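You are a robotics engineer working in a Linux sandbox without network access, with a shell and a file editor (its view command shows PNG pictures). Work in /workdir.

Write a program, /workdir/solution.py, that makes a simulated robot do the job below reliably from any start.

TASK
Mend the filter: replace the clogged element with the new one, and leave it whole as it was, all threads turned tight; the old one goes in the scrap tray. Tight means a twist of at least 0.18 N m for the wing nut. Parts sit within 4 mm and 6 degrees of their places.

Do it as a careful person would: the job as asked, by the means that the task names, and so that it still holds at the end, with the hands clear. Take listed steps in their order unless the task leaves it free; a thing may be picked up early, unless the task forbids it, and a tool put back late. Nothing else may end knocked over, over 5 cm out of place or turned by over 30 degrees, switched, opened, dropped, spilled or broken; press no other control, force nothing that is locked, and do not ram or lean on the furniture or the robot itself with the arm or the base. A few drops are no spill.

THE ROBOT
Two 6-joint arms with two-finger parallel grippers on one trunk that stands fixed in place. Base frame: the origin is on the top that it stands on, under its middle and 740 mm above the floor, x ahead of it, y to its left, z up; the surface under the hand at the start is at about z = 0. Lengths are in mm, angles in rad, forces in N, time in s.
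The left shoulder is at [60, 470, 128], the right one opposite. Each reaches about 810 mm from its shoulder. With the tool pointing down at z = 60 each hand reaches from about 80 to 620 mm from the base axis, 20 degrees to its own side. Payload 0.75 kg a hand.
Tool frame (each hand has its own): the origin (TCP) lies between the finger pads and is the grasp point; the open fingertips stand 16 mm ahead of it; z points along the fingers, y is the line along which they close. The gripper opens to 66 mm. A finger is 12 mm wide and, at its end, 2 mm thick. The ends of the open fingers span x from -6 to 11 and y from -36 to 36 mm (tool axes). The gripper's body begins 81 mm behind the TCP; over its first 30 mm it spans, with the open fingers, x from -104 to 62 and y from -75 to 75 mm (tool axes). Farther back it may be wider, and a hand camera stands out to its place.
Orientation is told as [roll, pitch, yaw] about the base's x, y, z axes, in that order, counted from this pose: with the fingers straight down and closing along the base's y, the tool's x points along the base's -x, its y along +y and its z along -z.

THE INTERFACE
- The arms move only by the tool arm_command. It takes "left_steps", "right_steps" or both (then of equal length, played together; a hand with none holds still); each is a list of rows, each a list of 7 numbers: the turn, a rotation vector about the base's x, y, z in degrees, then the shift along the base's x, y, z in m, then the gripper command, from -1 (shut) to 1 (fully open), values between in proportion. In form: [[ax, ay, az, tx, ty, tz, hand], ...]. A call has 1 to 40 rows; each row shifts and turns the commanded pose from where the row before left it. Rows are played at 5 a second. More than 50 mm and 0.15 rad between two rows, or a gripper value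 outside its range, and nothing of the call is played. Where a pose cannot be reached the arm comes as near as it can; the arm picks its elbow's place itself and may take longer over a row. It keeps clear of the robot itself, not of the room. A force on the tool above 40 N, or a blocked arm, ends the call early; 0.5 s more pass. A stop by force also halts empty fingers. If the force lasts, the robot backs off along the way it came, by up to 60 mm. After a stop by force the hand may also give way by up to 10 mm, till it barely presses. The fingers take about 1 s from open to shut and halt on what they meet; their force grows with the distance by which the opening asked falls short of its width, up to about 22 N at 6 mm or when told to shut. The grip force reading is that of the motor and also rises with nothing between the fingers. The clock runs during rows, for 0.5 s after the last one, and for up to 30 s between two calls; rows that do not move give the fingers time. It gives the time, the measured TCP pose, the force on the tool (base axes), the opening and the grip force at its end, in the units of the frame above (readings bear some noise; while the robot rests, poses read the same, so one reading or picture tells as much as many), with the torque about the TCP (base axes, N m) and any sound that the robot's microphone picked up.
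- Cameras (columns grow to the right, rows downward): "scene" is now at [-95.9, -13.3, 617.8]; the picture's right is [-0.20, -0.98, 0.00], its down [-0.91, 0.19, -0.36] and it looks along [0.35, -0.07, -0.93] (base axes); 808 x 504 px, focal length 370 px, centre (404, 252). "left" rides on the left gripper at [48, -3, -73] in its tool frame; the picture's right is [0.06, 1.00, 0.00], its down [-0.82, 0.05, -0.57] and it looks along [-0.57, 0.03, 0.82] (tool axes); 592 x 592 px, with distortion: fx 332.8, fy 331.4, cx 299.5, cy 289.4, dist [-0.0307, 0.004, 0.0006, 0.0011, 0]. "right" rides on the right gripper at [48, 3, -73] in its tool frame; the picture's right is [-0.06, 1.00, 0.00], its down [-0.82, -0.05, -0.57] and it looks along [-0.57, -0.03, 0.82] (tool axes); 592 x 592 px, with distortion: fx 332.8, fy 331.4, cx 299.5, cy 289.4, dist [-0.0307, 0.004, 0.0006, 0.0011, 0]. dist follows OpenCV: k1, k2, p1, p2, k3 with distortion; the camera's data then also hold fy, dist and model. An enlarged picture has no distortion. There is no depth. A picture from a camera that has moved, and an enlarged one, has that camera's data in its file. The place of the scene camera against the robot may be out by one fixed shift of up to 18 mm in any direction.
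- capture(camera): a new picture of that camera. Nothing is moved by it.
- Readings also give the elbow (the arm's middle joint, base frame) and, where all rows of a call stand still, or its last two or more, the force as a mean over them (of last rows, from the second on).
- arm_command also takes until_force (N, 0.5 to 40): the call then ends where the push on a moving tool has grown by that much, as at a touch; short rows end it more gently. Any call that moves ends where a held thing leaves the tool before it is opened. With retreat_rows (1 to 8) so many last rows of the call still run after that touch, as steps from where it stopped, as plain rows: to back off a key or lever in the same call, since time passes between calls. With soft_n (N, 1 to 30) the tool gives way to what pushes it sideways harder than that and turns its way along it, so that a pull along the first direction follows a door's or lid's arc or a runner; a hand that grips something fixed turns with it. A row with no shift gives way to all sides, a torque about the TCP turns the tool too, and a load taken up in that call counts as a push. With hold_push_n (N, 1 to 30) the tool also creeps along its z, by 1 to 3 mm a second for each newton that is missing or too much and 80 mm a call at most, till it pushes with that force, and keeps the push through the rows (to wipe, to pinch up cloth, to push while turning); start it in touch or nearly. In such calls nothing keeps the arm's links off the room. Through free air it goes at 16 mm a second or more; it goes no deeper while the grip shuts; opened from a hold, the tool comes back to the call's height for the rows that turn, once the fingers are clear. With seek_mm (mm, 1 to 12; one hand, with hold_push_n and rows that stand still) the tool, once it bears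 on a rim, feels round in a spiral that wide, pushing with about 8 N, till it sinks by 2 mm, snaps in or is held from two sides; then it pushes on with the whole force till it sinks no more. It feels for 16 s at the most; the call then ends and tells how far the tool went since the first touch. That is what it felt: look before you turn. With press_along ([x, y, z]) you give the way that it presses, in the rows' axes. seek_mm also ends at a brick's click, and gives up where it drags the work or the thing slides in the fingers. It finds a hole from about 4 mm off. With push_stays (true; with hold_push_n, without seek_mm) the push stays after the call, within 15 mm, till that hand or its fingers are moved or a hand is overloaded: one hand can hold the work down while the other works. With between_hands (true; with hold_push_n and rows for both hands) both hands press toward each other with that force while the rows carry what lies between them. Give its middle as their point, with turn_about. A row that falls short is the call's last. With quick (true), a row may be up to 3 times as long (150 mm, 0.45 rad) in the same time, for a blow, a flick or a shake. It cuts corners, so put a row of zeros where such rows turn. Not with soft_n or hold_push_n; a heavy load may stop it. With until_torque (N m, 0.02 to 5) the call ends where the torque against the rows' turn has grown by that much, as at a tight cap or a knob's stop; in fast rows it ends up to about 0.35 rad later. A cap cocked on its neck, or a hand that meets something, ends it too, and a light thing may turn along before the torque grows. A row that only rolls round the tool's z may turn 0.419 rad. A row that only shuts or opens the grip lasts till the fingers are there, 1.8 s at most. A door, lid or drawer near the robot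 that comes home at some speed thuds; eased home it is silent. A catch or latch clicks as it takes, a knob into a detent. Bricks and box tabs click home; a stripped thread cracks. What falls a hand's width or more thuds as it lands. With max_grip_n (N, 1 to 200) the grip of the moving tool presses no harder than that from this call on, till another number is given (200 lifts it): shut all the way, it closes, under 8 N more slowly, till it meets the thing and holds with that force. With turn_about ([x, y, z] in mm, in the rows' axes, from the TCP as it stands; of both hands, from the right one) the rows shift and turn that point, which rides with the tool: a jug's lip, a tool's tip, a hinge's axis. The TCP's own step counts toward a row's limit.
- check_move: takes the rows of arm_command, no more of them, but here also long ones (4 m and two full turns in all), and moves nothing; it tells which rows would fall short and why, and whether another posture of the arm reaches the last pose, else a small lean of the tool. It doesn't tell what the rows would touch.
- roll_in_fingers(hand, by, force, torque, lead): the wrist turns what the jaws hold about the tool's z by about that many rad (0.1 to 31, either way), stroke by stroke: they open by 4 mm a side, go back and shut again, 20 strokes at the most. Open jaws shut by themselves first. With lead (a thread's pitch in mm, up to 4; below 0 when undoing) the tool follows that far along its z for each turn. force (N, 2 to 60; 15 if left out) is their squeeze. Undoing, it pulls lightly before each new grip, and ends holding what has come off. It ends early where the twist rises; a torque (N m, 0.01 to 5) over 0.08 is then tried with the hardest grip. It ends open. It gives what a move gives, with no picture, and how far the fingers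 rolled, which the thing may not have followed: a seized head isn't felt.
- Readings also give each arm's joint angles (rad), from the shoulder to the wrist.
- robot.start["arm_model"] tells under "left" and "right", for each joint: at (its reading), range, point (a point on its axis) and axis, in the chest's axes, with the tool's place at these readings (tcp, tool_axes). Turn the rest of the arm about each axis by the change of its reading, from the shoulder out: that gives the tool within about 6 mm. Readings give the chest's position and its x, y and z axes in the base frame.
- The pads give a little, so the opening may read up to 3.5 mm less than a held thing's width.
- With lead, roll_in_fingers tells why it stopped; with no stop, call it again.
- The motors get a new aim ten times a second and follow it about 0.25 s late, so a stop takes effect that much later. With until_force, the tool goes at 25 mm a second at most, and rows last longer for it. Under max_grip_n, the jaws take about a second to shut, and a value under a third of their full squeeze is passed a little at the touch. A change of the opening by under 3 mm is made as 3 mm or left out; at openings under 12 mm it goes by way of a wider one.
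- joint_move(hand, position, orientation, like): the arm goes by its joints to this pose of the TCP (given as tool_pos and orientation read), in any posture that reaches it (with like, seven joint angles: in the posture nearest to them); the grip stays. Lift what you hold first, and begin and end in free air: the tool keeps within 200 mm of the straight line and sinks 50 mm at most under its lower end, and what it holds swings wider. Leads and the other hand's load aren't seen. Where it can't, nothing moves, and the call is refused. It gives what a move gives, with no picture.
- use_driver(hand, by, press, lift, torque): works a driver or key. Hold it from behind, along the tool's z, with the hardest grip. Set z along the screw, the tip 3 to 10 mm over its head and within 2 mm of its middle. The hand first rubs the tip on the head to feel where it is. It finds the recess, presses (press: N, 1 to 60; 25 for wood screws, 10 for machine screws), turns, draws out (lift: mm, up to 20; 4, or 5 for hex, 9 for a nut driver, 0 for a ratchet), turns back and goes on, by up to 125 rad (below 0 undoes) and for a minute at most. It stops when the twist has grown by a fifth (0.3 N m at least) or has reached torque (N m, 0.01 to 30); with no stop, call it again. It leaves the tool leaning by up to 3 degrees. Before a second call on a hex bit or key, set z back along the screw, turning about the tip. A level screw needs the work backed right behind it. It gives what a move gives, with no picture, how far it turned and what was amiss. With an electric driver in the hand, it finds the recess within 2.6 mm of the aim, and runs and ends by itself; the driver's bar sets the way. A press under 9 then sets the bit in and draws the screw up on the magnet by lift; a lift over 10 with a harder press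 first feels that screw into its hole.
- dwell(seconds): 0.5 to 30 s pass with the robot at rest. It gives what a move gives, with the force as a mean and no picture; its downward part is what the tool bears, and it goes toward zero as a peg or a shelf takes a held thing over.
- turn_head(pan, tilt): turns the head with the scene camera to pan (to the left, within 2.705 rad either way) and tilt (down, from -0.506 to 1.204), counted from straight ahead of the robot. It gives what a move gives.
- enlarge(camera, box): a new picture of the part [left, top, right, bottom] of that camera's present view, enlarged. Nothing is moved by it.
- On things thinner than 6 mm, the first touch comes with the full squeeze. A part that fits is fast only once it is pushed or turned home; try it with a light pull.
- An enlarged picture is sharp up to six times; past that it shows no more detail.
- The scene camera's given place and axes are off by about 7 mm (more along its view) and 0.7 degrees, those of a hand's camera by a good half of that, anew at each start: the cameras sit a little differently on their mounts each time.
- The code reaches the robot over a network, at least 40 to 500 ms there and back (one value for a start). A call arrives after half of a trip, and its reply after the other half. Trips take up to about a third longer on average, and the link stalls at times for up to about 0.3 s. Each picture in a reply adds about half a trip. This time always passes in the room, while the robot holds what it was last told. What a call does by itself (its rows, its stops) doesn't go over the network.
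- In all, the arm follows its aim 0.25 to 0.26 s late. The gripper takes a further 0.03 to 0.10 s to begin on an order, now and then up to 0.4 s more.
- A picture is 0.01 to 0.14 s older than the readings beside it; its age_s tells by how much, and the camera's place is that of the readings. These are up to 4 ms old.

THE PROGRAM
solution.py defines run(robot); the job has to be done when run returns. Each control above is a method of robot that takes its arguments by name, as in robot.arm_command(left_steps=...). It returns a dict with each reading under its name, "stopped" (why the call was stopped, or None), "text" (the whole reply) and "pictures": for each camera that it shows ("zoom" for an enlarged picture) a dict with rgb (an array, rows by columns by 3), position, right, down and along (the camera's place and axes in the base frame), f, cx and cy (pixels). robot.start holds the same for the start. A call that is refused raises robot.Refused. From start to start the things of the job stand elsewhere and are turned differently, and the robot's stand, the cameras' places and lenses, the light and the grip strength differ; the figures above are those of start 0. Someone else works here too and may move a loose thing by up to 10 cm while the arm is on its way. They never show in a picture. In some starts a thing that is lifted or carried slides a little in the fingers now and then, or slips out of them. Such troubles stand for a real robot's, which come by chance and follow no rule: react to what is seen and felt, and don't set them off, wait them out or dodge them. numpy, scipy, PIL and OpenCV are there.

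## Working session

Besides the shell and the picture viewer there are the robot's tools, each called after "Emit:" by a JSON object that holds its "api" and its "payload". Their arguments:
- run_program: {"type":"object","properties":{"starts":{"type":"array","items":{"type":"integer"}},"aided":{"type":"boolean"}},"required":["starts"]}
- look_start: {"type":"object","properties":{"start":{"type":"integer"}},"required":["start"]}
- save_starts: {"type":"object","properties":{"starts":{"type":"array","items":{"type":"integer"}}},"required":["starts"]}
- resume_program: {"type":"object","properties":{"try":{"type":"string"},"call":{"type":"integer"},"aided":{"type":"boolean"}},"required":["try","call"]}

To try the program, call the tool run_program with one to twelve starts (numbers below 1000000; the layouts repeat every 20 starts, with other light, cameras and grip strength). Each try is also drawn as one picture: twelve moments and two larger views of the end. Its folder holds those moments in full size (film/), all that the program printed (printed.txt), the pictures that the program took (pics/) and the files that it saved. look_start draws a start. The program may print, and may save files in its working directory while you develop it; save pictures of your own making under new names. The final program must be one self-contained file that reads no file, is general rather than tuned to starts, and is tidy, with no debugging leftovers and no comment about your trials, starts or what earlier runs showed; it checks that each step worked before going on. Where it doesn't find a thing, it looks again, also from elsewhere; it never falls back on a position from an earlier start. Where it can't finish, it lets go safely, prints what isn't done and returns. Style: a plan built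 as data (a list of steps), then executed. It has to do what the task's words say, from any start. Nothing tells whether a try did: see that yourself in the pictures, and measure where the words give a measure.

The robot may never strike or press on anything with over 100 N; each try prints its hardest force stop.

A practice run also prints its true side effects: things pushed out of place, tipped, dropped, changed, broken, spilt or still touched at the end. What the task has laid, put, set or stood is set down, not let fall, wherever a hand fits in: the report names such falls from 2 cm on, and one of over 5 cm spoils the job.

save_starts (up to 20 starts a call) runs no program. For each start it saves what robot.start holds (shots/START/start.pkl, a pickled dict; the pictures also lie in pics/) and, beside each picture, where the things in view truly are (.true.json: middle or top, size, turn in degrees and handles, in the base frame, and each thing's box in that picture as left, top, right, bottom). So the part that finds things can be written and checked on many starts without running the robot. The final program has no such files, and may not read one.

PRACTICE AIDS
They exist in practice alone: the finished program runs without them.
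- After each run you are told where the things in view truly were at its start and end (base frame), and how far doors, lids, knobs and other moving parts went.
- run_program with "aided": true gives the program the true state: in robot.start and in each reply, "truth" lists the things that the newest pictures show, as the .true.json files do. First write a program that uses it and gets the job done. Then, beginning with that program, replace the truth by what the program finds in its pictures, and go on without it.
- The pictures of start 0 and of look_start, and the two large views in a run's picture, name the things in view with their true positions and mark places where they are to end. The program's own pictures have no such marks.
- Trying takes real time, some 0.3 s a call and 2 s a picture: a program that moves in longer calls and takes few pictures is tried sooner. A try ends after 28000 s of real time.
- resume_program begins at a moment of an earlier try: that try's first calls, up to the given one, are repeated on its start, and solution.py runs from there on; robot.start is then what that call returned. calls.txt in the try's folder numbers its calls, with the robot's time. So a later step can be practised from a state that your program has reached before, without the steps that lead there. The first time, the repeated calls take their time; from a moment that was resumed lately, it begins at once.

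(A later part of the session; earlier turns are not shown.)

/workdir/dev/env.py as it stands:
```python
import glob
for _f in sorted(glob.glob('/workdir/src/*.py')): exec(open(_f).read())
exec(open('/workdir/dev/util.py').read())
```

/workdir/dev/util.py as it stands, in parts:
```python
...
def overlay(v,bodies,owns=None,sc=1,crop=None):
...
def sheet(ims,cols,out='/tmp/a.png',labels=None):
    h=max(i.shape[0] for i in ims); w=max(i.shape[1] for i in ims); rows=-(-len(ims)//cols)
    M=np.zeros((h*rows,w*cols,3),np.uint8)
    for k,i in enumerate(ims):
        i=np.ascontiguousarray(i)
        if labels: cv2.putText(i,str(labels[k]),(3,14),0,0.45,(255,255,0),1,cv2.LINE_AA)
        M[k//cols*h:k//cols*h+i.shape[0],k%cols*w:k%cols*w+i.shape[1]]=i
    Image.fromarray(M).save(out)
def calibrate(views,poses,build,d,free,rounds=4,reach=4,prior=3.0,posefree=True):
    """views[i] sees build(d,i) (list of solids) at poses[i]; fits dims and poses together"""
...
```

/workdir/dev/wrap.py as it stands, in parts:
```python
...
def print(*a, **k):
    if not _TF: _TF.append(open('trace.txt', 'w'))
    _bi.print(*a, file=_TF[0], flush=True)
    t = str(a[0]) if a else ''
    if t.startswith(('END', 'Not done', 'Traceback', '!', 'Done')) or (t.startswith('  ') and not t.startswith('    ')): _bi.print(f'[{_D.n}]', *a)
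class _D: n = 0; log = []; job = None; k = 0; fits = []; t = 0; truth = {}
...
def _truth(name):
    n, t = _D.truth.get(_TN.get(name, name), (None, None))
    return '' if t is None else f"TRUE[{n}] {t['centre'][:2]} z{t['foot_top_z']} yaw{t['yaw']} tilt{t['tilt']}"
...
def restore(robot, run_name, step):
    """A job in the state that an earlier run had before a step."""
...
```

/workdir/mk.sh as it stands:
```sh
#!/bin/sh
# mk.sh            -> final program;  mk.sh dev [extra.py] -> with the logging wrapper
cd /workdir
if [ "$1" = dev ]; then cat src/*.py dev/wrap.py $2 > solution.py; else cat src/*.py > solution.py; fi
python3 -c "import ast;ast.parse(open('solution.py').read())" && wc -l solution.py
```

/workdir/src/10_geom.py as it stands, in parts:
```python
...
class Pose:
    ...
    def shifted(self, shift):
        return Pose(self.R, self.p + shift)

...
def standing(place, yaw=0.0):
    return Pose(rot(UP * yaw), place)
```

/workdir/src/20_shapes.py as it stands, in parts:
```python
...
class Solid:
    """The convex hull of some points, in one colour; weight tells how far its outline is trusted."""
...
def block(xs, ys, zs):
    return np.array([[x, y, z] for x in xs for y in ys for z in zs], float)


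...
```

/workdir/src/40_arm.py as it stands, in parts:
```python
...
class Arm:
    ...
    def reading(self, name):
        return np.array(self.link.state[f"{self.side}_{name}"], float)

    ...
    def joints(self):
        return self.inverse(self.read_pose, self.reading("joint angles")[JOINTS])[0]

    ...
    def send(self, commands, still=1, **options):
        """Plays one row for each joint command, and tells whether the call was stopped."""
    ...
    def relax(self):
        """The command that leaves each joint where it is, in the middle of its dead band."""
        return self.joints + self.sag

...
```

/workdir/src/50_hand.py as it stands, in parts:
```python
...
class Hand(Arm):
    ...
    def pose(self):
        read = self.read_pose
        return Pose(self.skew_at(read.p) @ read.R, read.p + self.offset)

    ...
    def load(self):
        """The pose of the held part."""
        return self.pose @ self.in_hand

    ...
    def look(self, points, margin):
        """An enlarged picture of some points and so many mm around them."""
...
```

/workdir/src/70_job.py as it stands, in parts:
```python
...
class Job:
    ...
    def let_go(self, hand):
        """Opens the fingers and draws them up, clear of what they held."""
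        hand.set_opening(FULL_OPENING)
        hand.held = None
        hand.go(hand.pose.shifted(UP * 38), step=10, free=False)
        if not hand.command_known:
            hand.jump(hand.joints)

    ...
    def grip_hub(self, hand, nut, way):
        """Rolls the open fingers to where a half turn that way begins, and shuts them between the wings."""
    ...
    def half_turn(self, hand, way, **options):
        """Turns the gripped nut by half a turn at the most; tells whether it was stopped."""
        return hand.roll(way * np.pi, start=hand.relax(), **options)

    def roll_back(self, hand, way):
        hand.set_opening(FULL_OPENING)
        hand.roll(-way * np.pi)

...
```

View /workdir/runs/015_start7/film.png

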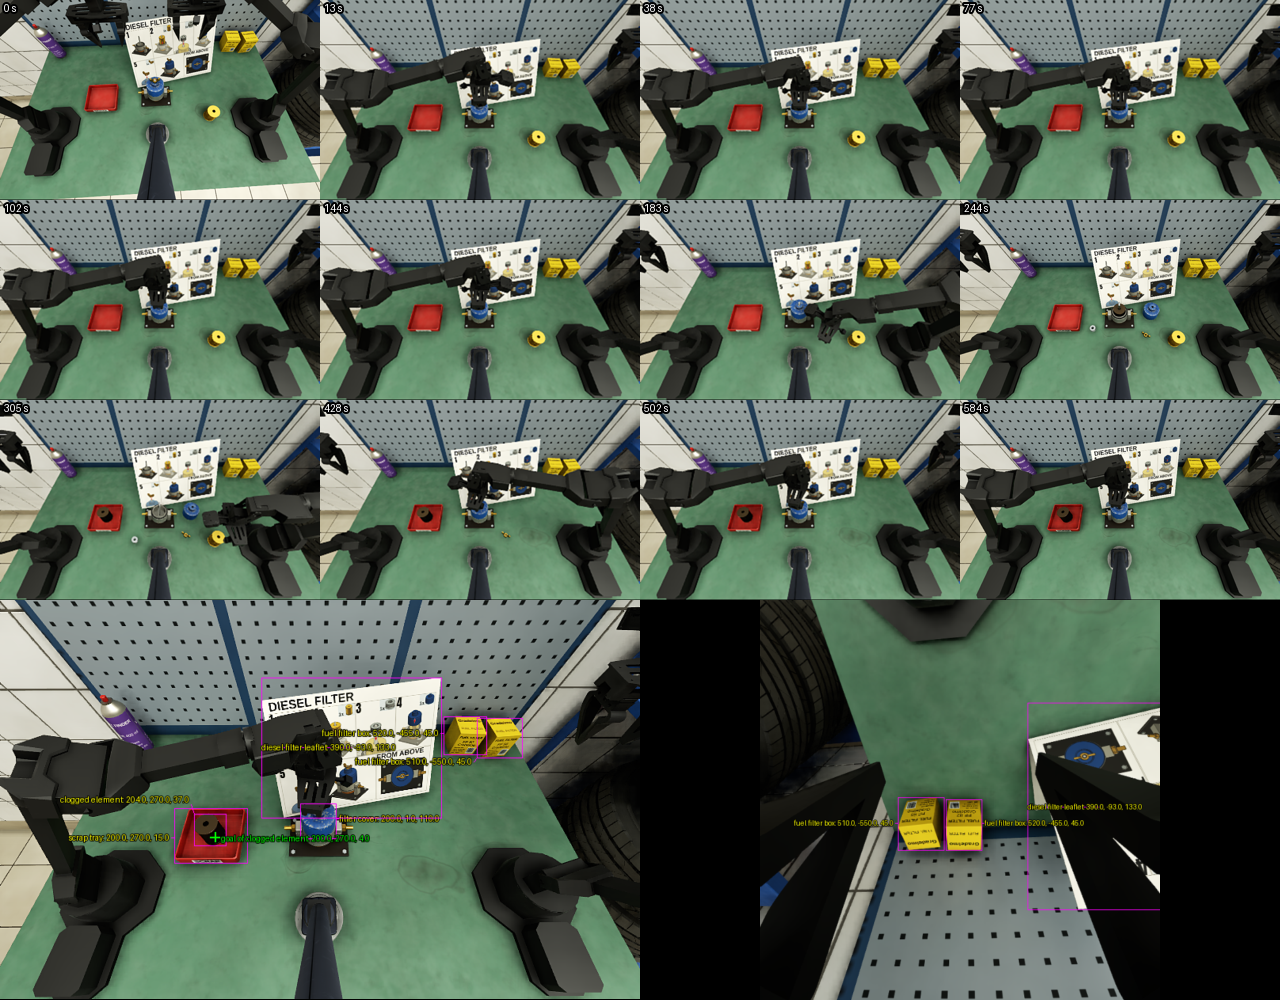

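```bash
cd /workdir && cat > tools/tr.sh <<'E'
#!/bin/sh
# tr.sh run from to [grep -v pattern]
awk -v a=$2 -v b=$3 '{ if (match($0,/\[[0-9]+\]/)) n=substr($0,RSTART+1,RLENGTH-2)+0; if (n>=a && n<=b) print }' /workdir/runs/$1/trace.txt | grep -v "${4:-zzzz}" | sed -e 's/ sag \[.*//' -e 's/ (0\.[0-9]s)//' -e 's/  */ /g' -e "s/the force on the tool changed by as much as was asked; the commanded pose now lies on the row's line, as far along as the tool got/UF/" -e 's/stopped in //' | cut -c1-${W:-210}
E
sh tools/tr.sh 015_start7 195 330 "opening\|pin  share\|cross miss" | sed -e 's/ F \[.*\] load/ load/' -e 's/ off .*//' 
```

```text
 [198] 297s sight clogged element share 0.71 moved [-0.3 1.2 -2.1] at [213.2 272.2 1.9] tilt [-0.8 0.1] yaw 1 TRUE[198] [204.0, 270.0] z[4.0, 70.0] yaw-80.0 tilt0
fit the new element
=== STEP 5 at call 198, t=297.1
 route new element [ 96.7 -252.3 -0. ] [210.2 3.1 40. ] ('right', 0)
 [201] 305s sight new element share 0.95 moved [-5.1 0.3 -1.6] at [ 91.7 -252.1 -1.6] tilt [-0.1 0.2] yaw -1 TRUE[201] [81.0, -256.0] z[0.0, 66.0] yaw36.0 tilt0
 [203] 308s settle miss [-0.1 2. 3.2] r at [ 91.4 -249.9 95.2] yaw 90 J6 -0.08 o 65.9 F [0.7 4.4 1.4] M [-0.05, 0.02, 0.03]
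 [204] 308s sight new element share 0.88 moved [-0.5 0.4 -0.5] at [ 91.1 -251.7 -0.5] tilt [-0.2 0.4] yaw 0 TRUE[204] [81.0, -256.0] z[0.0, 66.0] yaw36.0 tilt0
 [208] 312s settle miss [-0.5 0.6 2.4] r at [ 90.4 -250.6 64.4] yaw 90 J6 -0.09 o 65.9 F [-0.9 0.7 -3.5] M [0.04, -0.02, -0.02]
 [209] 312s sight new element share 0.76 moved [ 0. 0.3 -0.6] at [ 90.9 -251.1 -0.6] tilt [-0.1 0.3] yaw -0 TRUE[209] [81.0, -256.0] z[0.0, 66.0] yaw36.0 tilt0
 [213] 317s settle miss [-1.3 1. 2.1] r at [ 89.6 -249.7 64.1] yaw 90 J6 -0.07 o 65.9 F [-0.4 4.2 -0.9] M [0.04, -0.03, -0.02]
 [216] 320s check_grip new element share 0.73 moved [-0.3 -1.2 -0. ] at [ 89.2 -251. 30.7] tilt [-0. -0.1] yaw -0 TRUE[216] [79.0, -256.0] z[30.0, 97.0] yaw36.0 tilt1
 [218] 324s check_grip new element share 0.76 moved [-0. -0.1 0.1] at [209.4 -4.1 173.8] tilt [0.2 0.6] yaw -16 TRUE[218] [199.0, -7.0] z[176.0, 243.0] yaw22.0 tilt1
 [222] 329s settle miss [ 0. -1.1 -0.1] r at [210.8 3. 228.2] yaw 75 J6 -0.05 o 54.8 load [210.4 1.5 164. ] [-0.1 0.4]
 [223] 329s check_grip new element share 0.74 moved [0. 0. 0.] at [210.5 1.6 164.3] tilt [0. 0.4] yaw -16 TRUE[223] [200.0, -2.0] z[166.0, 233.0] yaw22.0 tilt1
 [224] 330s settle miss [ 0.2 -0.1 0.5] r at [210.9 4. 228.7] yaw 75 J6 -0.05 o 54.8 load [210.5 2.9 164.5] [-0.1 0.1]
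 [225] 330s check_grip new element share 0.72 moved [-0. -0. -0.] at [210.4 2.9 164.3] tilt [0. 0.1] yaw -16 TRUE[225] [200.0, 0.0] z[167.0, 233.0] yaw22.0 tilt0
 [226] STOP row 34 (right hand): UF | [] [195.3, 7.1, 105.0] [-1.0, -4.5, 0.1] [0.15, 0.01, -0.01]
 [227] 340s lower True r at [210.2 4.1 101.5] yaw 75 J6 -0.04 o 54.8 load [209.5 2.7 37.3] [0.1 0.3]
 [231] 343s sight new element share 0.50 moved [-1.3 -1.8 1.8] at [208.8 1.5 41.8] tilt [ 0.2 -0.3] yaw -1 TRUE[231] [199.0, 0.0] z[40.0, 106.0] yaw22.0 tilt0
put the spring back
=== STEP 6 at call 231, t=343.4
 route spring [ 99.3 119.5 0. ] [210.2 3.1 106. ] ('left', 0)
 [234] 353s sight spring share 0.95 moved [-0.4 0.2 1.7] at [ 98.8 119.7 1.7] tilt [ 0.3 -0.2] yaw 1 TRUE[234] [87.0, 116.0] z[0.0, 16.0] yaw-113.0 tilt0
 [235] 354s settle miss [ 0.4 -1.6 0.3] l at [ 99.3 118. 42.3] yaw -60 J6 0.45 o 65.9 F [ 1. -0.1 2.4] M [0.06, 0.07, -0.06]
 [236] 354s sight spring share 0.85 moved [ 0.2 -0.4 -0.3] at [ 99.1 119.2 -0.3] tilt [0.1 0.1] yaw 0 TRUE[236] [87.0, 116.0] z[0.0, 16.0] yaw-113.0 tilt0
 [237] 356s settle miss [-0.6 0.4 -0.2] l at [ 98.5 119.6 18.3] yaw -60 J6 0.46 o 65.9 F [ 1.2 -1. 3. ] M [0.06, 0.05, -0.05]
 [238] 356s sight spring share 0.76 moved [-0.5 -0.1 -0.3] at [ 99. 119. -0.3] tilt [-2.8 1.3] yaw 2 TRUE[238] [87.0, 116.0] z[0.0, 16.0] yaw-113.0 tilt0
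 [238] 356s settle miss [0.3 0.2 0.1] l at [ 98.5 119.6 18.6] yaw -60 J6 0.46 o 65.9 F [ 1.2 -1. 3. ] M [0.06, 0.05, -0.05]
 [241] 360s check_grip spring share 0.78 moved [ 0.3 -0.8 -0.3] at [ 99.1 119.1 32. ] tilt [-0.7 2.8] yaw 1 TRUE[241] [87.0, 117.0] z[33.0, 49.0] yaw-113.0 tilt0
 [243] 363s check_grip spring share 0.75 moved [-0.7 1.8 2.1] at [208.6 1.9 170.2] tilt [-4.4 12. ] yaw -14 TRUE[243] [199.0, -1.0] z[170.0, 187.0] yaw-129.0 tilt1
 [247] 368s settle miss [-0.1 0.4 0.6] l at [211.1 2. 179.5] yaw -75 J6 -0.04 o 27.3 load [210.1 3.5 164.6] [ 0.2 -0.3]
 [248] 368s check_grip spring share 0.66 moved [0.1 0.1 0.5] at [210. 4.2 163.8] tilt [0.3 0.2] yaw -14 TRUE[248] [200.0, 0.0] z[159.0, 184.0] yaw-129.0 tilt14
 [249] 369s settle miss [ 0.2 -0.1 0.5] l at [211.2 1.3 178.9] yaw -75 J6 -0.04 o 27.3 load [210.3 3. 164.5] [ 0.2 -0.2]
 [250] 369s check_grip spring share 0.71 moved [-0.1 -0.1 -0.4] at [210.5 3.2 163.9] tilt [ 0.1 -0.4] yaw -15 TRUE[250] [201.0, -1.0] z[159.0, 184.0] yaw-129.0 tilt15
 [251] STOP row 3 (left hand): UF | [] [206.8, 5.1, 183.4] [-4.1, 11.2, -3.4] [-0.06, -0.02, 0.02]
 [251] 371s lower True l at [211.6 2.6 179.3] yaw -75 J6 -0.03 o 27.3 load [210.6 4.2 164.5] [-0.1 -0.4]
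 [252] STOP row 3 (left hand): it sank and bears again, or is held from two sides; the commanded pose is now the measured one | ['the left tool went since the first touch: [0.1, -0.5, -36.3]'] [206.8, 4.7, 125.
 [253] STOP row 2 (left hand): UF | [] [206.4, 6.3, 126.1] [-3.2, 10.1, -2.2] [-0.12, 0.02, -0.05]
 [253] 379s lower True l at [211.2 3.8 122. ] yaw -75 J6 -0.03 o 27.1 load [210.3 5.3 107.2] [-0.3 0.1]
 [257] 383s sight spring share 0.83 moved [0.5 0.5 0. ] at [210.7 3.4 106. ] tilt [0. 0.9] yaw -1 TRUE[257] [200.0, 0.0] z[106.0, 122.0] yaw-132.0 tilt0
put the cover back
=== STEP 7 at call 257, t=382.8
 route cover [ 240.4 -160. 0. ] [210.2 3.1 76. ] ('right', 0)
 [260] 392s sight cover share 0.85 moved [ 0.2 -0.7 1.2] at [ 240.5 -160.6 1.2] tilt [ 0. -0.1] yaw 1 TRUE[260] [229.0, -163.0] z[0.0, 68.0] yaw-105.0 tilt0
 [261] 393s settle miss [ 0.9 -1.2 0.3] r at [ 241.4 -161.9 94.3] yaw 60 J6 0.01 o 65.9 F [ 1.2 -0.1 2.4] M [-0.04, 0.07, 0.04]
 [262] 393s sight cover share 0.68 moved [-0.1 0.4 -0.3] at [ 240.4 -160.2 -0.3] tilt [ 0. -0.2] yaw 1 TRUE[262] [229.0, -163.0] z[0.0, 68.0] yaw-105.0 tilt0
 [266] 398s settle miss [0.5 1.3 3.9] r at [ 240.9 -159.1 73.9] yaw 60 J6 0.03 o 65.9 F [ 1.7 2.9 -2.6] M [-0.08, 0.08, 0.08]
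 [267] 398s sight cover share 0.69 moved [ 0. -0.1 -0.5] at [ 240.5 -160.5 -0.5] tilt [ 0.1 -0.1] yaw 1 TRUE[267] [229.0, -163.0] z[0.0, 68.0] yaw-105.0 tilt0
 [268] 399s settle miss [0.3 0.2 0.7] r at [ 240.8 -160.4 70.7] yaw 60 J6 0.03 o 65.9 F [0. 0.8 2.7] M [0.01, 0.03, -0.01]
 [271] 403s check_grip cover share 0.76 moved [-0.3 0.4 -0.4] at [ 240.7 -162.5 29.5] tilt [ 0.1 -0.1] yaw 2 TRUE[271] [229.0, -166.0] z[30.0, 98.0] yaw-105.0 tilt0
 [273] 406s check_grip cover share 0.72 moved [-0. 0. -0.4] at [208.5 1. 171.5] tilt [0.1 0.5] yaw 17 TRUE[273] [199.0, -2.0] z[174.0, 242.0] yaw-90.0 tilt0
 [277] 411s settle miss [0.1 0.2 2.5] r at [210.3 2.3 236.8] yaw 75 J6 -0.05 o 33.4 load [210.7 3.6 166.5] [-0.3 -0.2]
 [278] 411s check_grip cover share 0.71 moved [ 0. -0. -0.1] at [210.9 3.4 166.1] tilt [-0.1 -0.1] yaw 16 TRUE[278] [201.0, 1.0] z[168.0, 237.0] yaw-90.0 tilt0
 [279] 412s settle miss [ 0. -0.4 -1.5] r at [210.3 1.7 232.9] yaw 75 J6 -0.05 o 33.4 load [210.1 2.5 162.5] [0.1 0.1]
 [280] 412s check_grip cover share 0.72 moved [0. 0. 0.1] at [210. 2.3 163.1] tilt [-0.1 0.1] yaw 16 TRUE[280] [201.0, 0.0] z[165.0, 234.0] yaw-90.0 tilt0
 [284] 416s settle miss [-0.4 0.5 -1.1] r at [209.9 2.6 233.1] yaw 75 J6 -0.05 o 33.4 load [209.8 3.4 162.9] [0.1 0.1]
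 [285] 416s check_grip cover share 0.73 moved [ 0. -0. 0.1] at [209.9 3.6 162.8] tilt [0.1 0.1] yaw 16 TRUE[285] [200.0, 1.0] z[165.0, 233.0] yaw-90.0 tilt0
 [289] 421s settle miss [ 0.2 -0.3 -1.2] r at [210.5 1.9 233. ] yaw 75 J6 -0.05 o 33.4 load [210.6 2.7 162.8] [-0.1 0. ]
 [290] 421s check_grip cover share 0.73 moved [-0. 0. -0.1] at [210.6 2.8 162.5] tilt [-0. 0.1] yaw 16 TRUE[290] [201.0, 0.0] z[165.0, 233.0] yaw-90.0 tilt0
 [291] 421s check_grip cover share 0.73 moved [-0. -0. 0.1] at [210.6 2.7 162.5] tilt [-0. 0.1] yaw 16 TRUE[291] [201.0, 0.0] z[165.0, 233.0] yaw-90.0 tilt0
 [292] 424s settle miss [ 0.3 -0.3 0.4] r at [210.6 1.8 184.7] yaw 75 J6 -0.04 o 33.4 load [210.4 2.7 114.4] [0.1 0.1]
 [293] 424s check_grip cover share 0.66 moved [-0.1 0.1 0.1] at [210.1 3.4 115.5] tilt [0.3 0. ] yaw 15 TRUE[293] [201.0, 0.0] z[117.0, 185.0] yaw-90.0 tilt0
 [294] STOP row 14 (right hand): UF | [] [195.9, 5.2, 147.9] [-0.2, -0.3, 0.0] [0.05, 0.09, 0.03]
 [295] STOP row 4 (right hand): UF | [] [196.0, 5.3, 147.9] [-0.2, -2.3, -0.7] [0.14, 0.03, 0.05]
 [295] 429s lower True r at [209.9 3.4 144.8] yaw 75 J6 -0.04 o 33.6 load [210. 4.7 74.6] [-0.1 -0.3]
 [299] 433s sight cover share 0.60 moved [0.1 1.4 0.5] at [210.5 4.3 76.5] tilt [-0.4 0.3] yaw -0 TRUE[299] [200.0, 1.0] z[76.0, 144.0] yaw-90.0 tilt0
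put the wing nut on
=== STEP 8 at call 299, t=433.3
 route wing nut [ 117.2 -122.5 0. ] [210.2 3.1 144. ] ('right', 7)
 [301] 437s sight wing nut share 0.85 moved [-0.5 0.9 -0.5] at [ 116.6 -121.6 -0.5] tilt [0.1 0.3] yaw 149 TRUE[301] [108.0, -126.0] z[0.0, 24.0] yaw-122.0 tilt0
 [303] 440s settle miss [-0.8 0.3 0.7] r at [ 115.9 -121.2 50.7] yaw 60 J6 0.48 o 65.9 F [-0.3 -4.6 -0.1] M [0.03, 0.01, -0.02]
 [304] 440s sight wing nut share 0.78 moved [-0.1 0. 0. ] at [ 116.6 -121.3 0. ] tilt [-0.2 -1.1] yaw 149 TRUE[304] [108.0, -126.0] z[0.0, 24.0] yaw-122.0 tilt0
 [305] 442s settle miss [ 0.7 -0.4 -0.3] r at [ 117.2 -122.1 19. ] yaw 59 J6 0.50 o 65.9 F [-0.9 0.9 2.7] M [-0.1, 0.04, 0.05]
 [306] 442s sight wing nut share 0.71 moved [ 0. 0.8 -1.2] at [ 116.5 -120.8 -1.2] tilt [ 0.3 -0.7] yaw 150 TRUE[306] [108.0, -126.0] z[0.0, 24.0] yaw-122.0 tilt0
 [307] 443s settle miss [0.2 0.3 0.5] r at [ 116.8 -120.7 19.8] yaw 60 J6 0.48 o 65.9 F [-1. -5.3 1. ] M [-0.07, -0.03, -0.05]
 [310] 447s check_grip wing nut share 0.56 moved [ 0.3 0.9 -2. ] at [ 118. -120.1 31.3] tilt [-0.3 -1.6] yaw 150 TRUE[310] [109.0, -125.0] z[31.0, 55.0] yaw-121.0 tilt1
 [312] 450s check_grip wing nut share 0.74 moved [ 0.1 0.3 -0.1] at [207.2 -1.1 168.2] tilt [0.4 0.1] yaw 165 TRUE[312] [198.0, -4.0] z[170.0, 194.0] yaw-106.0 tilt1
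 [316] 455s settle miss [-0.3 -0.2 0.9] r at [210.1 3.3 186.8] yaw 75 J6 -0.04 o 16.8 load [209.9 3. 164.9] [ 0. -0.2]
 [317] 455s check_grip wing nut share 0.73 moved [ 0.2 0.4 -0.2] at [210.3 2.6 165. ] tilt [0.8 1.3] yaw 165 TRUE[317] [201.0, -1.0] z[166.0, 190.0] yaw-106.0 tilt1
 [319] 457s settle miss [ 0. -0.5 0.4] r at [210.2 2.3 186.6] yaw 75 J6 -0.04 o 16.8 load [210.2 2.7 164.4] [ 0.1 -0.1]
 [320] 457s check_grip wing nut share 0.74 moved [ 0. 0.1 -0.1] at [210. 2.9 164.2] tilt [ 0.4 -0.1] yaw 165 TRUE[320] [200.0, 0.0] z[166.0, 190.0] yaw-106.0 tilt1
 [321] STOP row 5 (right hand): UF | [] [196.0, 5.1, 180.3] [-0.9, -6.1, -3.0] [0.09, -0.01, 0.02]
 [322] STOP row 5 (right hand): UF | [] [195.9, 6.1, 175.2] [-0.8, -2.7, -3.5] [0.1, 0.01, 0.03]
 [323] STOP row 3 (right hand): UF | [] [195.9, 6.1, 175.2] [0.5, 0.3, 0.2] [-0.03, 0.03, 0.01]
 [323] 463s lower True r at [209.4 2.8 171.8] yaw 75 J6 -0.04 o 16.8 load [209.5 3.2 149.6] [0. 0.2]
 [327] 467s sight wing nut share 0.63 moved [-0.7 -1.1 -0.9] at [209.4 2. 151.1] tilt [ 0.6 -0. ] yaw 165 TRUE[327] [200.0, 0.0] z[152.0, 175.0] yaw-106.0 tilt0
tighten the wing nut
=== STEP 9 at call 327, t=466.9
 [330] 476s sight wing nut share 0.73 moved [-0.6 -1.7 -0.7] at [209.5 1.5 150.4] tilt [ 0.6 -0.5] yaw 164 TRUE[330] [200.0, 0.0] z[152.0, 175.0] yaw-106.0 tilt0
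```

```bash
cd /workdir && sh tools/tr.sh 015_start7 331 400 "opening\|pin  share\|settle" | sed -e 's/ off .*//'
```

```text
 [333] 479s sight wing nut share 0.73 moved [-0.5 -1.2 0.8] at [209.5 2. 151.2] tilt [ 1.3 -0.2] yaw 164 TRUE[333] [200.0, 0.0] z[152.0, 175.0] yaw-106.0 tilt0
 [337] 483s sight wing nut share 0.58 moved [-0.5 -1.3 -0.7] at [209.6 1.7 150.5] tilt [0.6 0.3] yaw -16 TRUE[337] [200.0, 0.0] z[152.0, 175.0] yaw-106.0 tilt0
 [340] 485s sight wing nut share 0.59 moved [-0.5 -1.5 -0.3] at [209.5 1.4 150.2] tilt [0.7 0.5] yaw 164 TRUE[340] [200.0, 0.0] z[152.0, 175.0] yaw-106.0 tilt0
 [342] 488s sight wing nut share 0.63 moved [-0.6 -0.1 0.1] at [209.9 3. 150.2] tilt [-1.1 -0.3] yaw -15 TRUE[342] [200.0, 0.0] z[152.0, 175.0] yaw-106.0 tilt0
 [345] 494s half_turn False l at [209.8 3.5 168.7] yaw -104 J6 -0.56 o 16.6 F [ 1. -1.1 0.6] M [0.18, -0.11, 0.11]
 [348] 498s sight wing nut share 0.60 moved [-0.5 -0.6 -0.7] at [209.8 2.6 149.6] tilt [-0.6 -0.4] yaw 166 TRUE[348] [200.0, 0.0] z[151.0, 174.0] yaw75.0 tilt0
 [353] 506s half_turn False l at [209.2 0.5 168.2] yaw -104 J6 -0.55 o 16.8 F [ 1.5 -7.9 -2.2] M [-0.04, -0.04, 0.11]
 [356] 511s sight wing nut share 0.62 moved [-0.7 -0.2 -0.4] at [209.8 2.9 149.2] tilt [-1.3 -0. ] yaw -14 TRUE[356] [200.0, 0.0] z[150.0, 174.0] yaw-104.0 tilt0
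 [359] 517s half_turn False l at [209.2 2. 167.4] yaw -103 J6 -0.53 o 16.6 F [-0.5 -1.5 -0.4] M [-0.03, -0.12, 0.09]
 [362] 521s sight wing nut share 0.62 moved [-0.6 -0.9 -0.4] at [209.9 2.3 148.7] tilt [-1.3 -0.6] yaw 168 TRUE[362] [200.0, 0.0] z[150.0, 173.0] yaw77.0 tilt0
 [368] 530s half_turn False l at [209.2 1.3 168. ] yaw -102 J6 -0.51 o 16.6 F [ 1. -6.7 2.2] M [0.1, 0.13, 0.15]
 [371] 535s sight wing nut share 0.65 moved [-0.6 -0.7 -0.6] at [209.6 2.6 148.2] tilt [-0.3 -0.6] yaw 169 TRUE[371] [200.0, 0.0] z[149.0, 173.0] yaw-102.0 tilt0
 [373] 540s half_turn False l at [209.3 2.3 167.4] yaw -102 J6 -0.51 o 16.6 F [-0.2 -1.9 -0.9] M [0.02, 0.1, 0.12]
 [376] 544s sight wing nut share 0.65 moved [-0.5 -0.9 -0.5] at [209.9 2.3 147.7] tilt [-1.1 -0.5] yaw -11 TRUE[376] [200.0, 0.0] z[148.0, 172.0] yaw78.0 tilt0
 [379] 551s half_turn False l at [209.3 0.5 166.5] yaw -101 J6 -0.49 o 16.8 F [ 2.3 -11.1 3.5] M [0.04, 0.15, 0.14]
 [382] 556s sight wing nut share 0.67 moved [-0.7 -0.5 -0.7] at [209.6 2.6 147. ] tilt [-0.8 -0.4] yaw 170 TRUE[382] [200.0, 0.0] z[148.0, 171.0] yaw-101.0 tilt0
 [385] 562s half_turn False l at [209.1 2. 163.9] yaw -100 J6 -0.48 o 16.6 F [-2.4 3.5 -2.4] M [0.0, -0.13, 0.14]
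 [388] 566s sight wing nut share 0.57 moved [-0.6 -0.8 -0.9] at [209.8 2.4 146.1] tilt [-0.7 -0.2] yaw -10 TRUE[388] [200.0, 0.0] z[147.0, 171.0] yaw80.0 tilt0
 [393] 576s half_turn False l at [209.3 1.9 163.1] yaw -100 J6 -0.47 o 16.6 F [ 1.3 -7.4 5. ] M [0.19, 0.11, 0.08]
 [396] 581s sight wing nut share 0.58 moved [-0.7 -0.4 -0.7] at [209.7 2.7 145.5] tilt [-0.7 -0.1] yaw -9 TRUE[396] [200.0, 0.0] z[147.0, 170.0] yaw-100.0 tilt0
END calls 398 sim 583.7 real 498 cpu 19
```

```bash
cd /workdir && cat > dev/x_tq.py <<'E'
def dev_run(robot):
    job = restore(robot, '015_start7', 'end'); hand = job.hands[1]; nut = job.bench.parts['wing nut']
    for k in range(3):
        job.half_turn(hand, -1, until_torque=0.25); job.roll_back(hand, -1); job.grip_hub(hand, nut, -1)
    for k in range(3):
        c = hand.relax(); hand.send([c]); j0 = hand.joints[5]; top = False
        for i in range(30):
            c = c.copy(); c[5] -= 0.1 * hand.roll_sign
            st = hand.send([c], still=3)
            M = hand.reading('moment')[2]
            print('    TQ', _D.n, k, i, 'cmd %.3f got %.3f M %.2f o %.1f' % (c[5] - j0, hand.joints[5] - j0, M, hand.opening), hand.reading('gripper_force'), [l for l in job.link.state['text'].split('\n') if 'heard' in l], _truth('wing nut') if abs(M) > 0.2 else '')
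            if abs(M) > 0.2: hand.look(nut.pose(nut.envelope), 10); print('    ', _truth('wing nut'))
            if abs(M) > 1.2: top = True; break
        if top: break
        job.roll_back(hand, -1); job.grip_hub(hand, nut, -1)
    job.let_go(hand)
E
sh mk.sh dev dev/x_tq.py
cat > dev/t5.py <<'E'
exec(open('dev/env.py').read())
V=[];P=[]
for s in (0,2,4,5,6,8,9,10,12,13,14,19):
    f=sorted(glob.glob(f'runs/014_start{s}/pics/*scene.png'))
    f=[x for x in f if not x.split('/')[-1].startswith('000')][0]
    v=load(f); TT=json.load(open(glob.glob(f'shots/{s}/pics/*scene.true.json')[0]))['things']; T=[t for t in TT if 'leaf' in t['name']][0]; F=[t for t in TT if 'cover' in t['name']][0]
    txt=open(f'runs/014_start{s}/printed.txt').read(); import re
    m=re.search(r'search_scene  share \S+ moved \[.*?\] at \[(.*?)\]',txt); at=np.array(m.group(1).split(),float)
    v.camera=v.camera.shifted(np.r_[F['centre'][:2],0]-at)
    V.append(v);P.append(standing([*T['centre'][:2],0],np.radians(T['yaw']+90)))
def build(d,i): return [Solid(np.vstack([block((d['x0'],d['x0']+3),(-d['w'],d['w']),[0]),block((d['x1'],d['x1']+3),(-d['w'],d['w']),[d['h']])]),'paper')]
d=dict(x0=-96,x1=40,w=210,h=265)
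for r in (20,12,6,4): d=calibrate(V,P,build,d,list(d),rounds=3,reach=r,prior=40,posefree=[2,2,2,.4,.4,.4])
sheet([overlay(v,[(build(d,0),p)],crop=(250,30,700,330)) for v,p in zip(V,P)],4)
E
python3 dev/t5.py
```

```text
1434 solution.py
rms 0.65 {'x0': -93.88, 'x1': 56.47, 'w': 209.94, 'h': 258.41}
rms 0.43 {'x0': -94.04, 'x1': 56.18, 'w': 209.88, 'h': 258.58}
rms 0.29 {'x0': -94.15, 'x1': 56.08, 'w': 209.83, 'h': 258.6}
rms 0.23 {'x0': -94.19, 'x1': 56.08, 'w': 209.82, 'h': 258.59}
```

Emit:
{"api": "resume_program", "payload": {"try": "015_start7", "call": 398, "aided": true}}

```text
start 7: the program ran to its end; ended at 697 s after 86 calls; force stops 0; side effects: none; picture: runs/016_start7/film.png
truly, at the start (base frame, mm): new element middle [81.0, -256.0, 33.0], turned 36.0 degrees; filter cover middle [200.0, 0.0, 110.0], turned -90.0 degrees; wing nut middle [200.0, 0.0, 156.0], turned -90.0 degrees; scrap tray top [200.0, 270.0, 4.0], turned -90.0 degrees; diesel filter leaflet middle [390.0, -93.0, 133.0], turned -79.0 degrees; scrap tray middle [200.0, 270.0, 15.0], turned -90.0 degrees
truly, at the end (base frame, mm): filter cover middle [200.0, 1.0, 110.0], turned -90.0 degrees; wing nut middle [200.0, 0.0, 156.0], turned -138.0 degrees; clogged element middle [204.0, 270.0, 37.0], turned -80.0 degrees; scrap tray top [200.0, 270.0, 4.0], turned -90.0 degrees; diesel filter leaflet middle [390.0, -93.0, 133.0], turned -79.0 degrees; scrap tray middle [200.0, 270.0, 15.0], turned -90.0 degrees; fuel filter box middle [520.0, -455.0, 45.0], turned -93.0 degrees; fuel filter box middle [510.0, -550.0, 45.0], turned -85.0 degrees
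[484] END calls 484 sim 697.2 real 133 cpu 2
```

View /tmp/a.png

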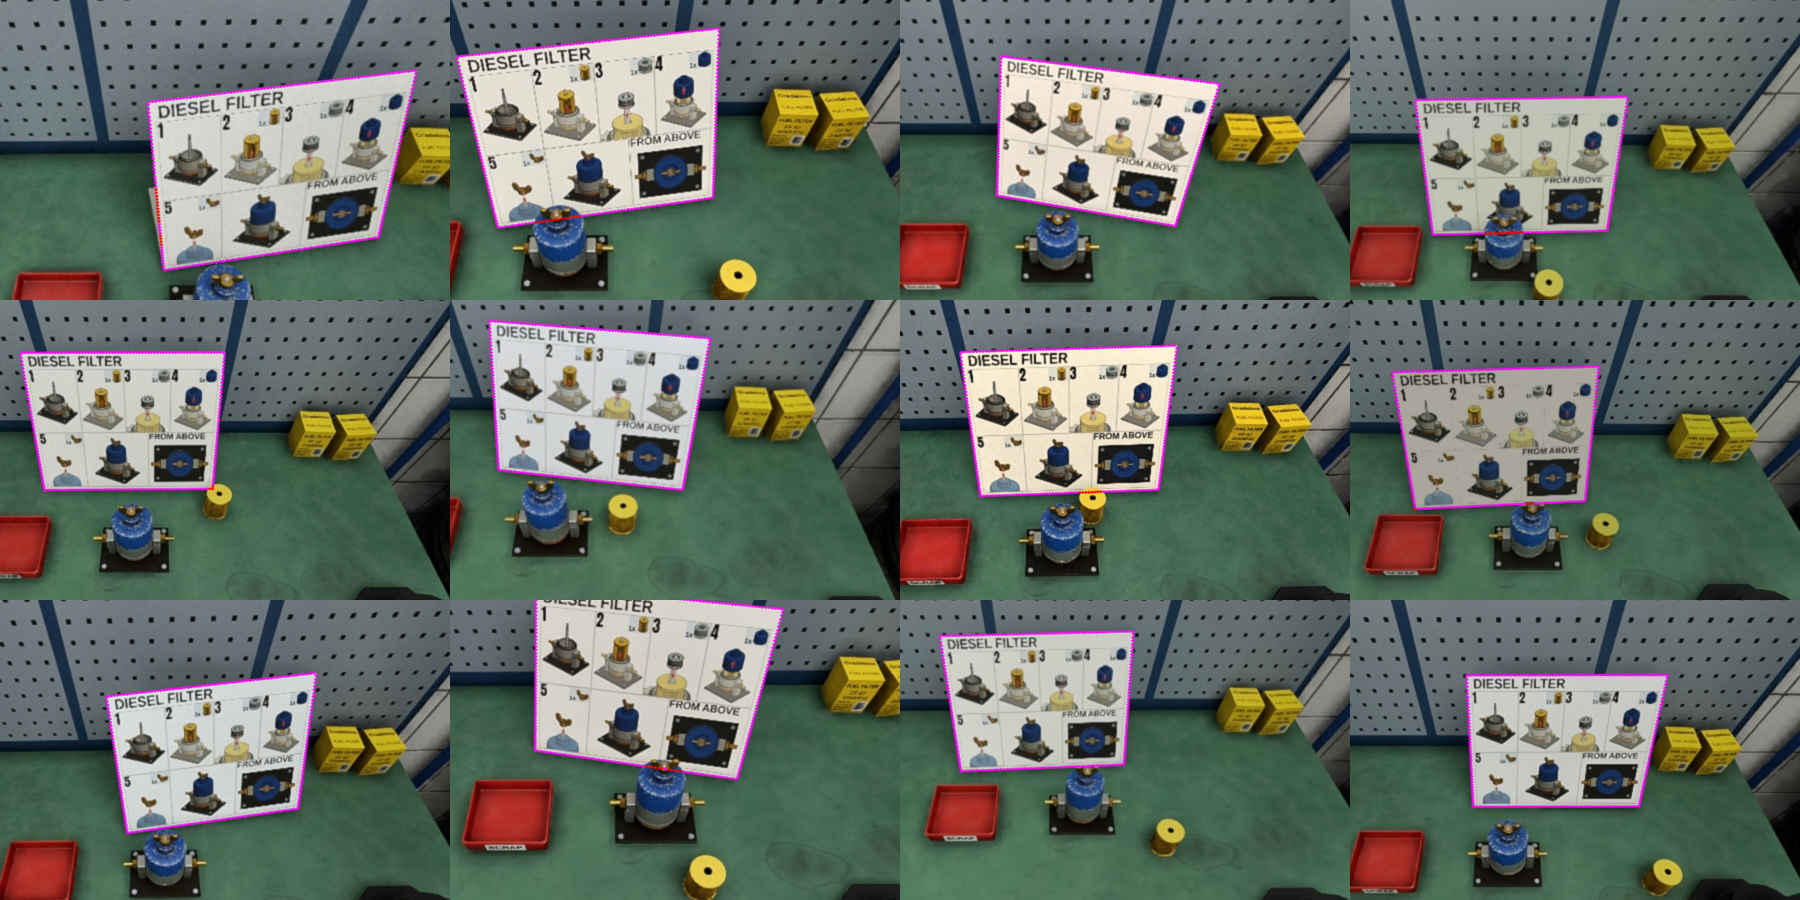

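```bash
cd /workdir && ls && wc -l src/*.py dev/*.py && grep TQ runs/016_start7/trace.txt | cut -c1-200
```

```text
dev
mk.sh
pics
runs
shots
solution.py
src
start0
tools
    75 src/10_geom.py
    79 src/20_shapes.py
   258 src/30_vision.py
   186 src/40_arm.py
   115 src/50_hand.py
   211 src/60_bench.py
   349 src/70_job.py
    38 src/90_main.py
    19 dev/an.py
    15 dev/an2.py
    17 dev/an3.py
    13 dev/an4.py
    15 dev/an5.py
    21 dev/an6.py
   103 dev/arm_old.py
    37 dev/ba0.py
    20 dev/bot0.py
    13 dev/c1.py
    18 dev/c2.py
    30 dev/c3.py
    17 dev/e1.py
    36 dev/e10.py
    23 dev/e2.py
    13 dev/e3.py
    24 dev/e4.py
    17 dev/e5.py
     7 dev/e6.py
    22 dev/e7.py
    26 dev/e8.py
    27 dev/e9.py
     3 dev/env.py
    41 dev/hand0.py
    24 dev/kin.py
    56 dev/lib0.py
    39 dev/m1.py
    36 dev/models0.py
    11 dev/t1.py
    32 dev/t2.py
    15 dev/t3.py
     8 dev/t4.py
    14 dev/t5.py
    73 dev/util.py
   107 dev/wrap.py
    14 dev/x_survey.py
    16 dev/x_tq.py
  2333 total
    TQ 419 0 0 cmd -0.096 got -0.089 M 0.14 o 16.6 33.1 [] 
    TQ 420 0 1 cmd -0.196 got -0.192 M 0.08 o 16.6 32.7 [] 
    TQ 421 0 2 cmd -0.296 got -0.289 M 0.11 o 16.6 32.6 [] 
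    TQ 422 0 3 cmd -0.396 got -0.388 M 0.12 o 16.6 33.0 [] 
    TQ 423 0 4 cmd -0.496 got -0.487 M 0.15 o 16.6 33.0 [] 
    TQ 424 0 5 cmd -0.596 got -0.590 M 0.11 o 16.6 33.2 [] 
    TQ 425 0 6 cmd -0.696 got -0.688 M 0.12 o 16.6 33.1 [] 
    TQ 426 0 7 cmd -0.796 got -0.786 M 0.08 o 16.6 32.9 [] 
    TQ 427 0 8 cmd -0.896 got -0.892 M 0.10 o 16.6 33.0 [] 
    TQ 428 0 9 cmd -0.996 got -0.991 M 0.10 o 16.6 33.0 [] 
    TQ 429 0 10 cmd -1.096 got -1.085 M 0.12 o 16.6 32.8 [] 
    TQ 430 0 11 cmd -1.196 got -1.191 M 0.14 o 16.6 33.1 [] 
    TQ 431 0 12 cmd -1.296 got -1.290 M 0.12 o 16.6 32.9 [] 
    TQ 432 0 13 cmd -1.396 got -1.390 M 0.09 o 16.6 32.7 [] 
    TQ 433 0 14 cmd -1.496 got -1.490 M 0.16 o 16.6 32.7 [] 
    TQ 434 0 15 cmd -1.596 got -1.590 M 0.16 o 16.6 33.0 [] 
    TQ 435 0 16 cmd -1.696 got -1.690 M 0.12 o 16.6 33.4 [] 
    TQ 436 0 17 cmd -1.796 got -1.788 M 0.08 o 16.6 33.2 [] 
    TQ 437 0 18 cmd -1.896 got -1.888 M 0.09 o 16.6 33.1 [] 
    TQ 438 0 19 cmd -1.996 got -1.988 M 0.11 o 16.6 32.9 [] 
    TQ 439 0 20 cmd -2.096 got -2.085 M 0.13 o 16.6 33.1 [] 
    TQ 440 0 21 cmd -2.196 got -2.189 M 0.08 o 16.6 33.0 [] 
    TQ 441 0 22 cmd -2.296 got -2.291 M 0.15 o 16.6 33.1 [] 
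    TQ 442 0 23 cmd -2.396 got -2.386 M 0.10 o 16.6 33.3 [] 
    TQ 443 0 24 cmd -2.496 got -2.493 M 0.12 o 16.6 33.5 [] 
    TQ 444 0 25 cmd -2.596 got -2.587 M 0.14 o 16.6 32.9 [] 
    TQ 445 0 26 cmd -2.696 got -2.685 M 0.11 o 16.6 33.7 [] 
    TQ 446 0 27 cmd -2.796 got -2.788 M 0.12 o 16.6 32.7 [] 
    TQ 447 0 28 cmd -2.896 got -2.889 M 0.09 o 16.6 32.6 [] 
    TQ 448 0 29 cmd -2.996 got -2.988 M 0.08 o 16.6 33.2 [] 
    TQ 455 1 0 cmd -0.095 got -0.092 M 0.11 o 16.8 33.4 [] 
    TQ 456 1 1 cmd -0.195 got -0.191 M 0.12 o 16.8 33.1 [] 
    TQ 457 1 2 cmd -0.295 got -0.291 M 0.09 o 16.8 32.9 [] 
    TQ 458 1 3 cmd -0.395 got -0.386 M 0.26 o 16.8 33.0 [] TRUE[458] [200.0, 0.0] z[144.0, 168.0] yaw-110.0 tilt0
    TQ 460 1 4 cmd -0.495 got -0.484 M 0.38 o 16.8 33.1 [] TRUE[460] [200.0, 0.0] z[144.0, 168.0] yaw-114.0 tilt0
    TQ 462 1 5 cmd -0.595 got -0.583 M 0.41 o 17.0 32.3 [] TRUE[462] [200.0, 0.0] z[144.0, 168.0] yaw-116.0 tilt0
    TQ 464 1 6 cmd -0.695 got -0.680 M 0.36 o 17.4 32.9 [] TRUE[464] [200.0, 0.0] z[144.0, 168.0] yaw-116.0 tilt0
    TQ 466 1 7 cmd -0.795 got -0.785 M 0.33 o 17.8 33.0 [] TRUE[466] [200.0, 0.0] z[144.0, 168.0] yaw-116.0 tilt0
    TQ 468 1 8 cmd -0.895 got -0.886 M 0.29 o 17.8 32.8 [] TRUE[468] [200.0, 0.0] z[144.0, 168.0] yaw-116.0 tilt0
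    TQ 470 1 9 cmd -0.995 got -0.988 M 0.19 o 17.6 32.7 [] 
    TQ 471 1 10 cmd -1.095 got -1.081 M 0.55 o 17.8 33.1 [] TRUE[471] [200.0, 0.0] z[144.0, 168.0] yaw-119.0 tilt0
    TQ 473 1 11 cmd -1.195 got -1.173 M 0.66 o 18.1 33.6 [] TRUE[473] [200.0, 0.0] z[144.0, 168.0] yaw-122.0 tilt0
    TQ 475 1 12 cmd -1.295 got -1.276 M 0.67 o 18.3 33.6 [] TRUE[475] [200.0, 0.0] z[144.0, 168.0] yaw-126.0 tilt0
    TQ 477 1 13 cmd -1.395 got -1.366 M 0.87 o 18.9 32.9 [] TRUE[477] [200.0, 0.0] z[144.0, 168.0] yaw-126.0 tilt0
    TQ 479 1 14 cmd -1.495 got -1.462 M 1.00 o 18.9 32.7 [] TRUE[479] [200.0, 0.0] z[144.0, 168.0] yaw-132.0 tilt0
    TQ 481 1 15 cmd -1.595 got -1.555 M 1.24 o 18.9 33.1 [] TRUE[481] [200.0, 0.0] z[144.0, 168.0] yaw-137.0 tilt0
```

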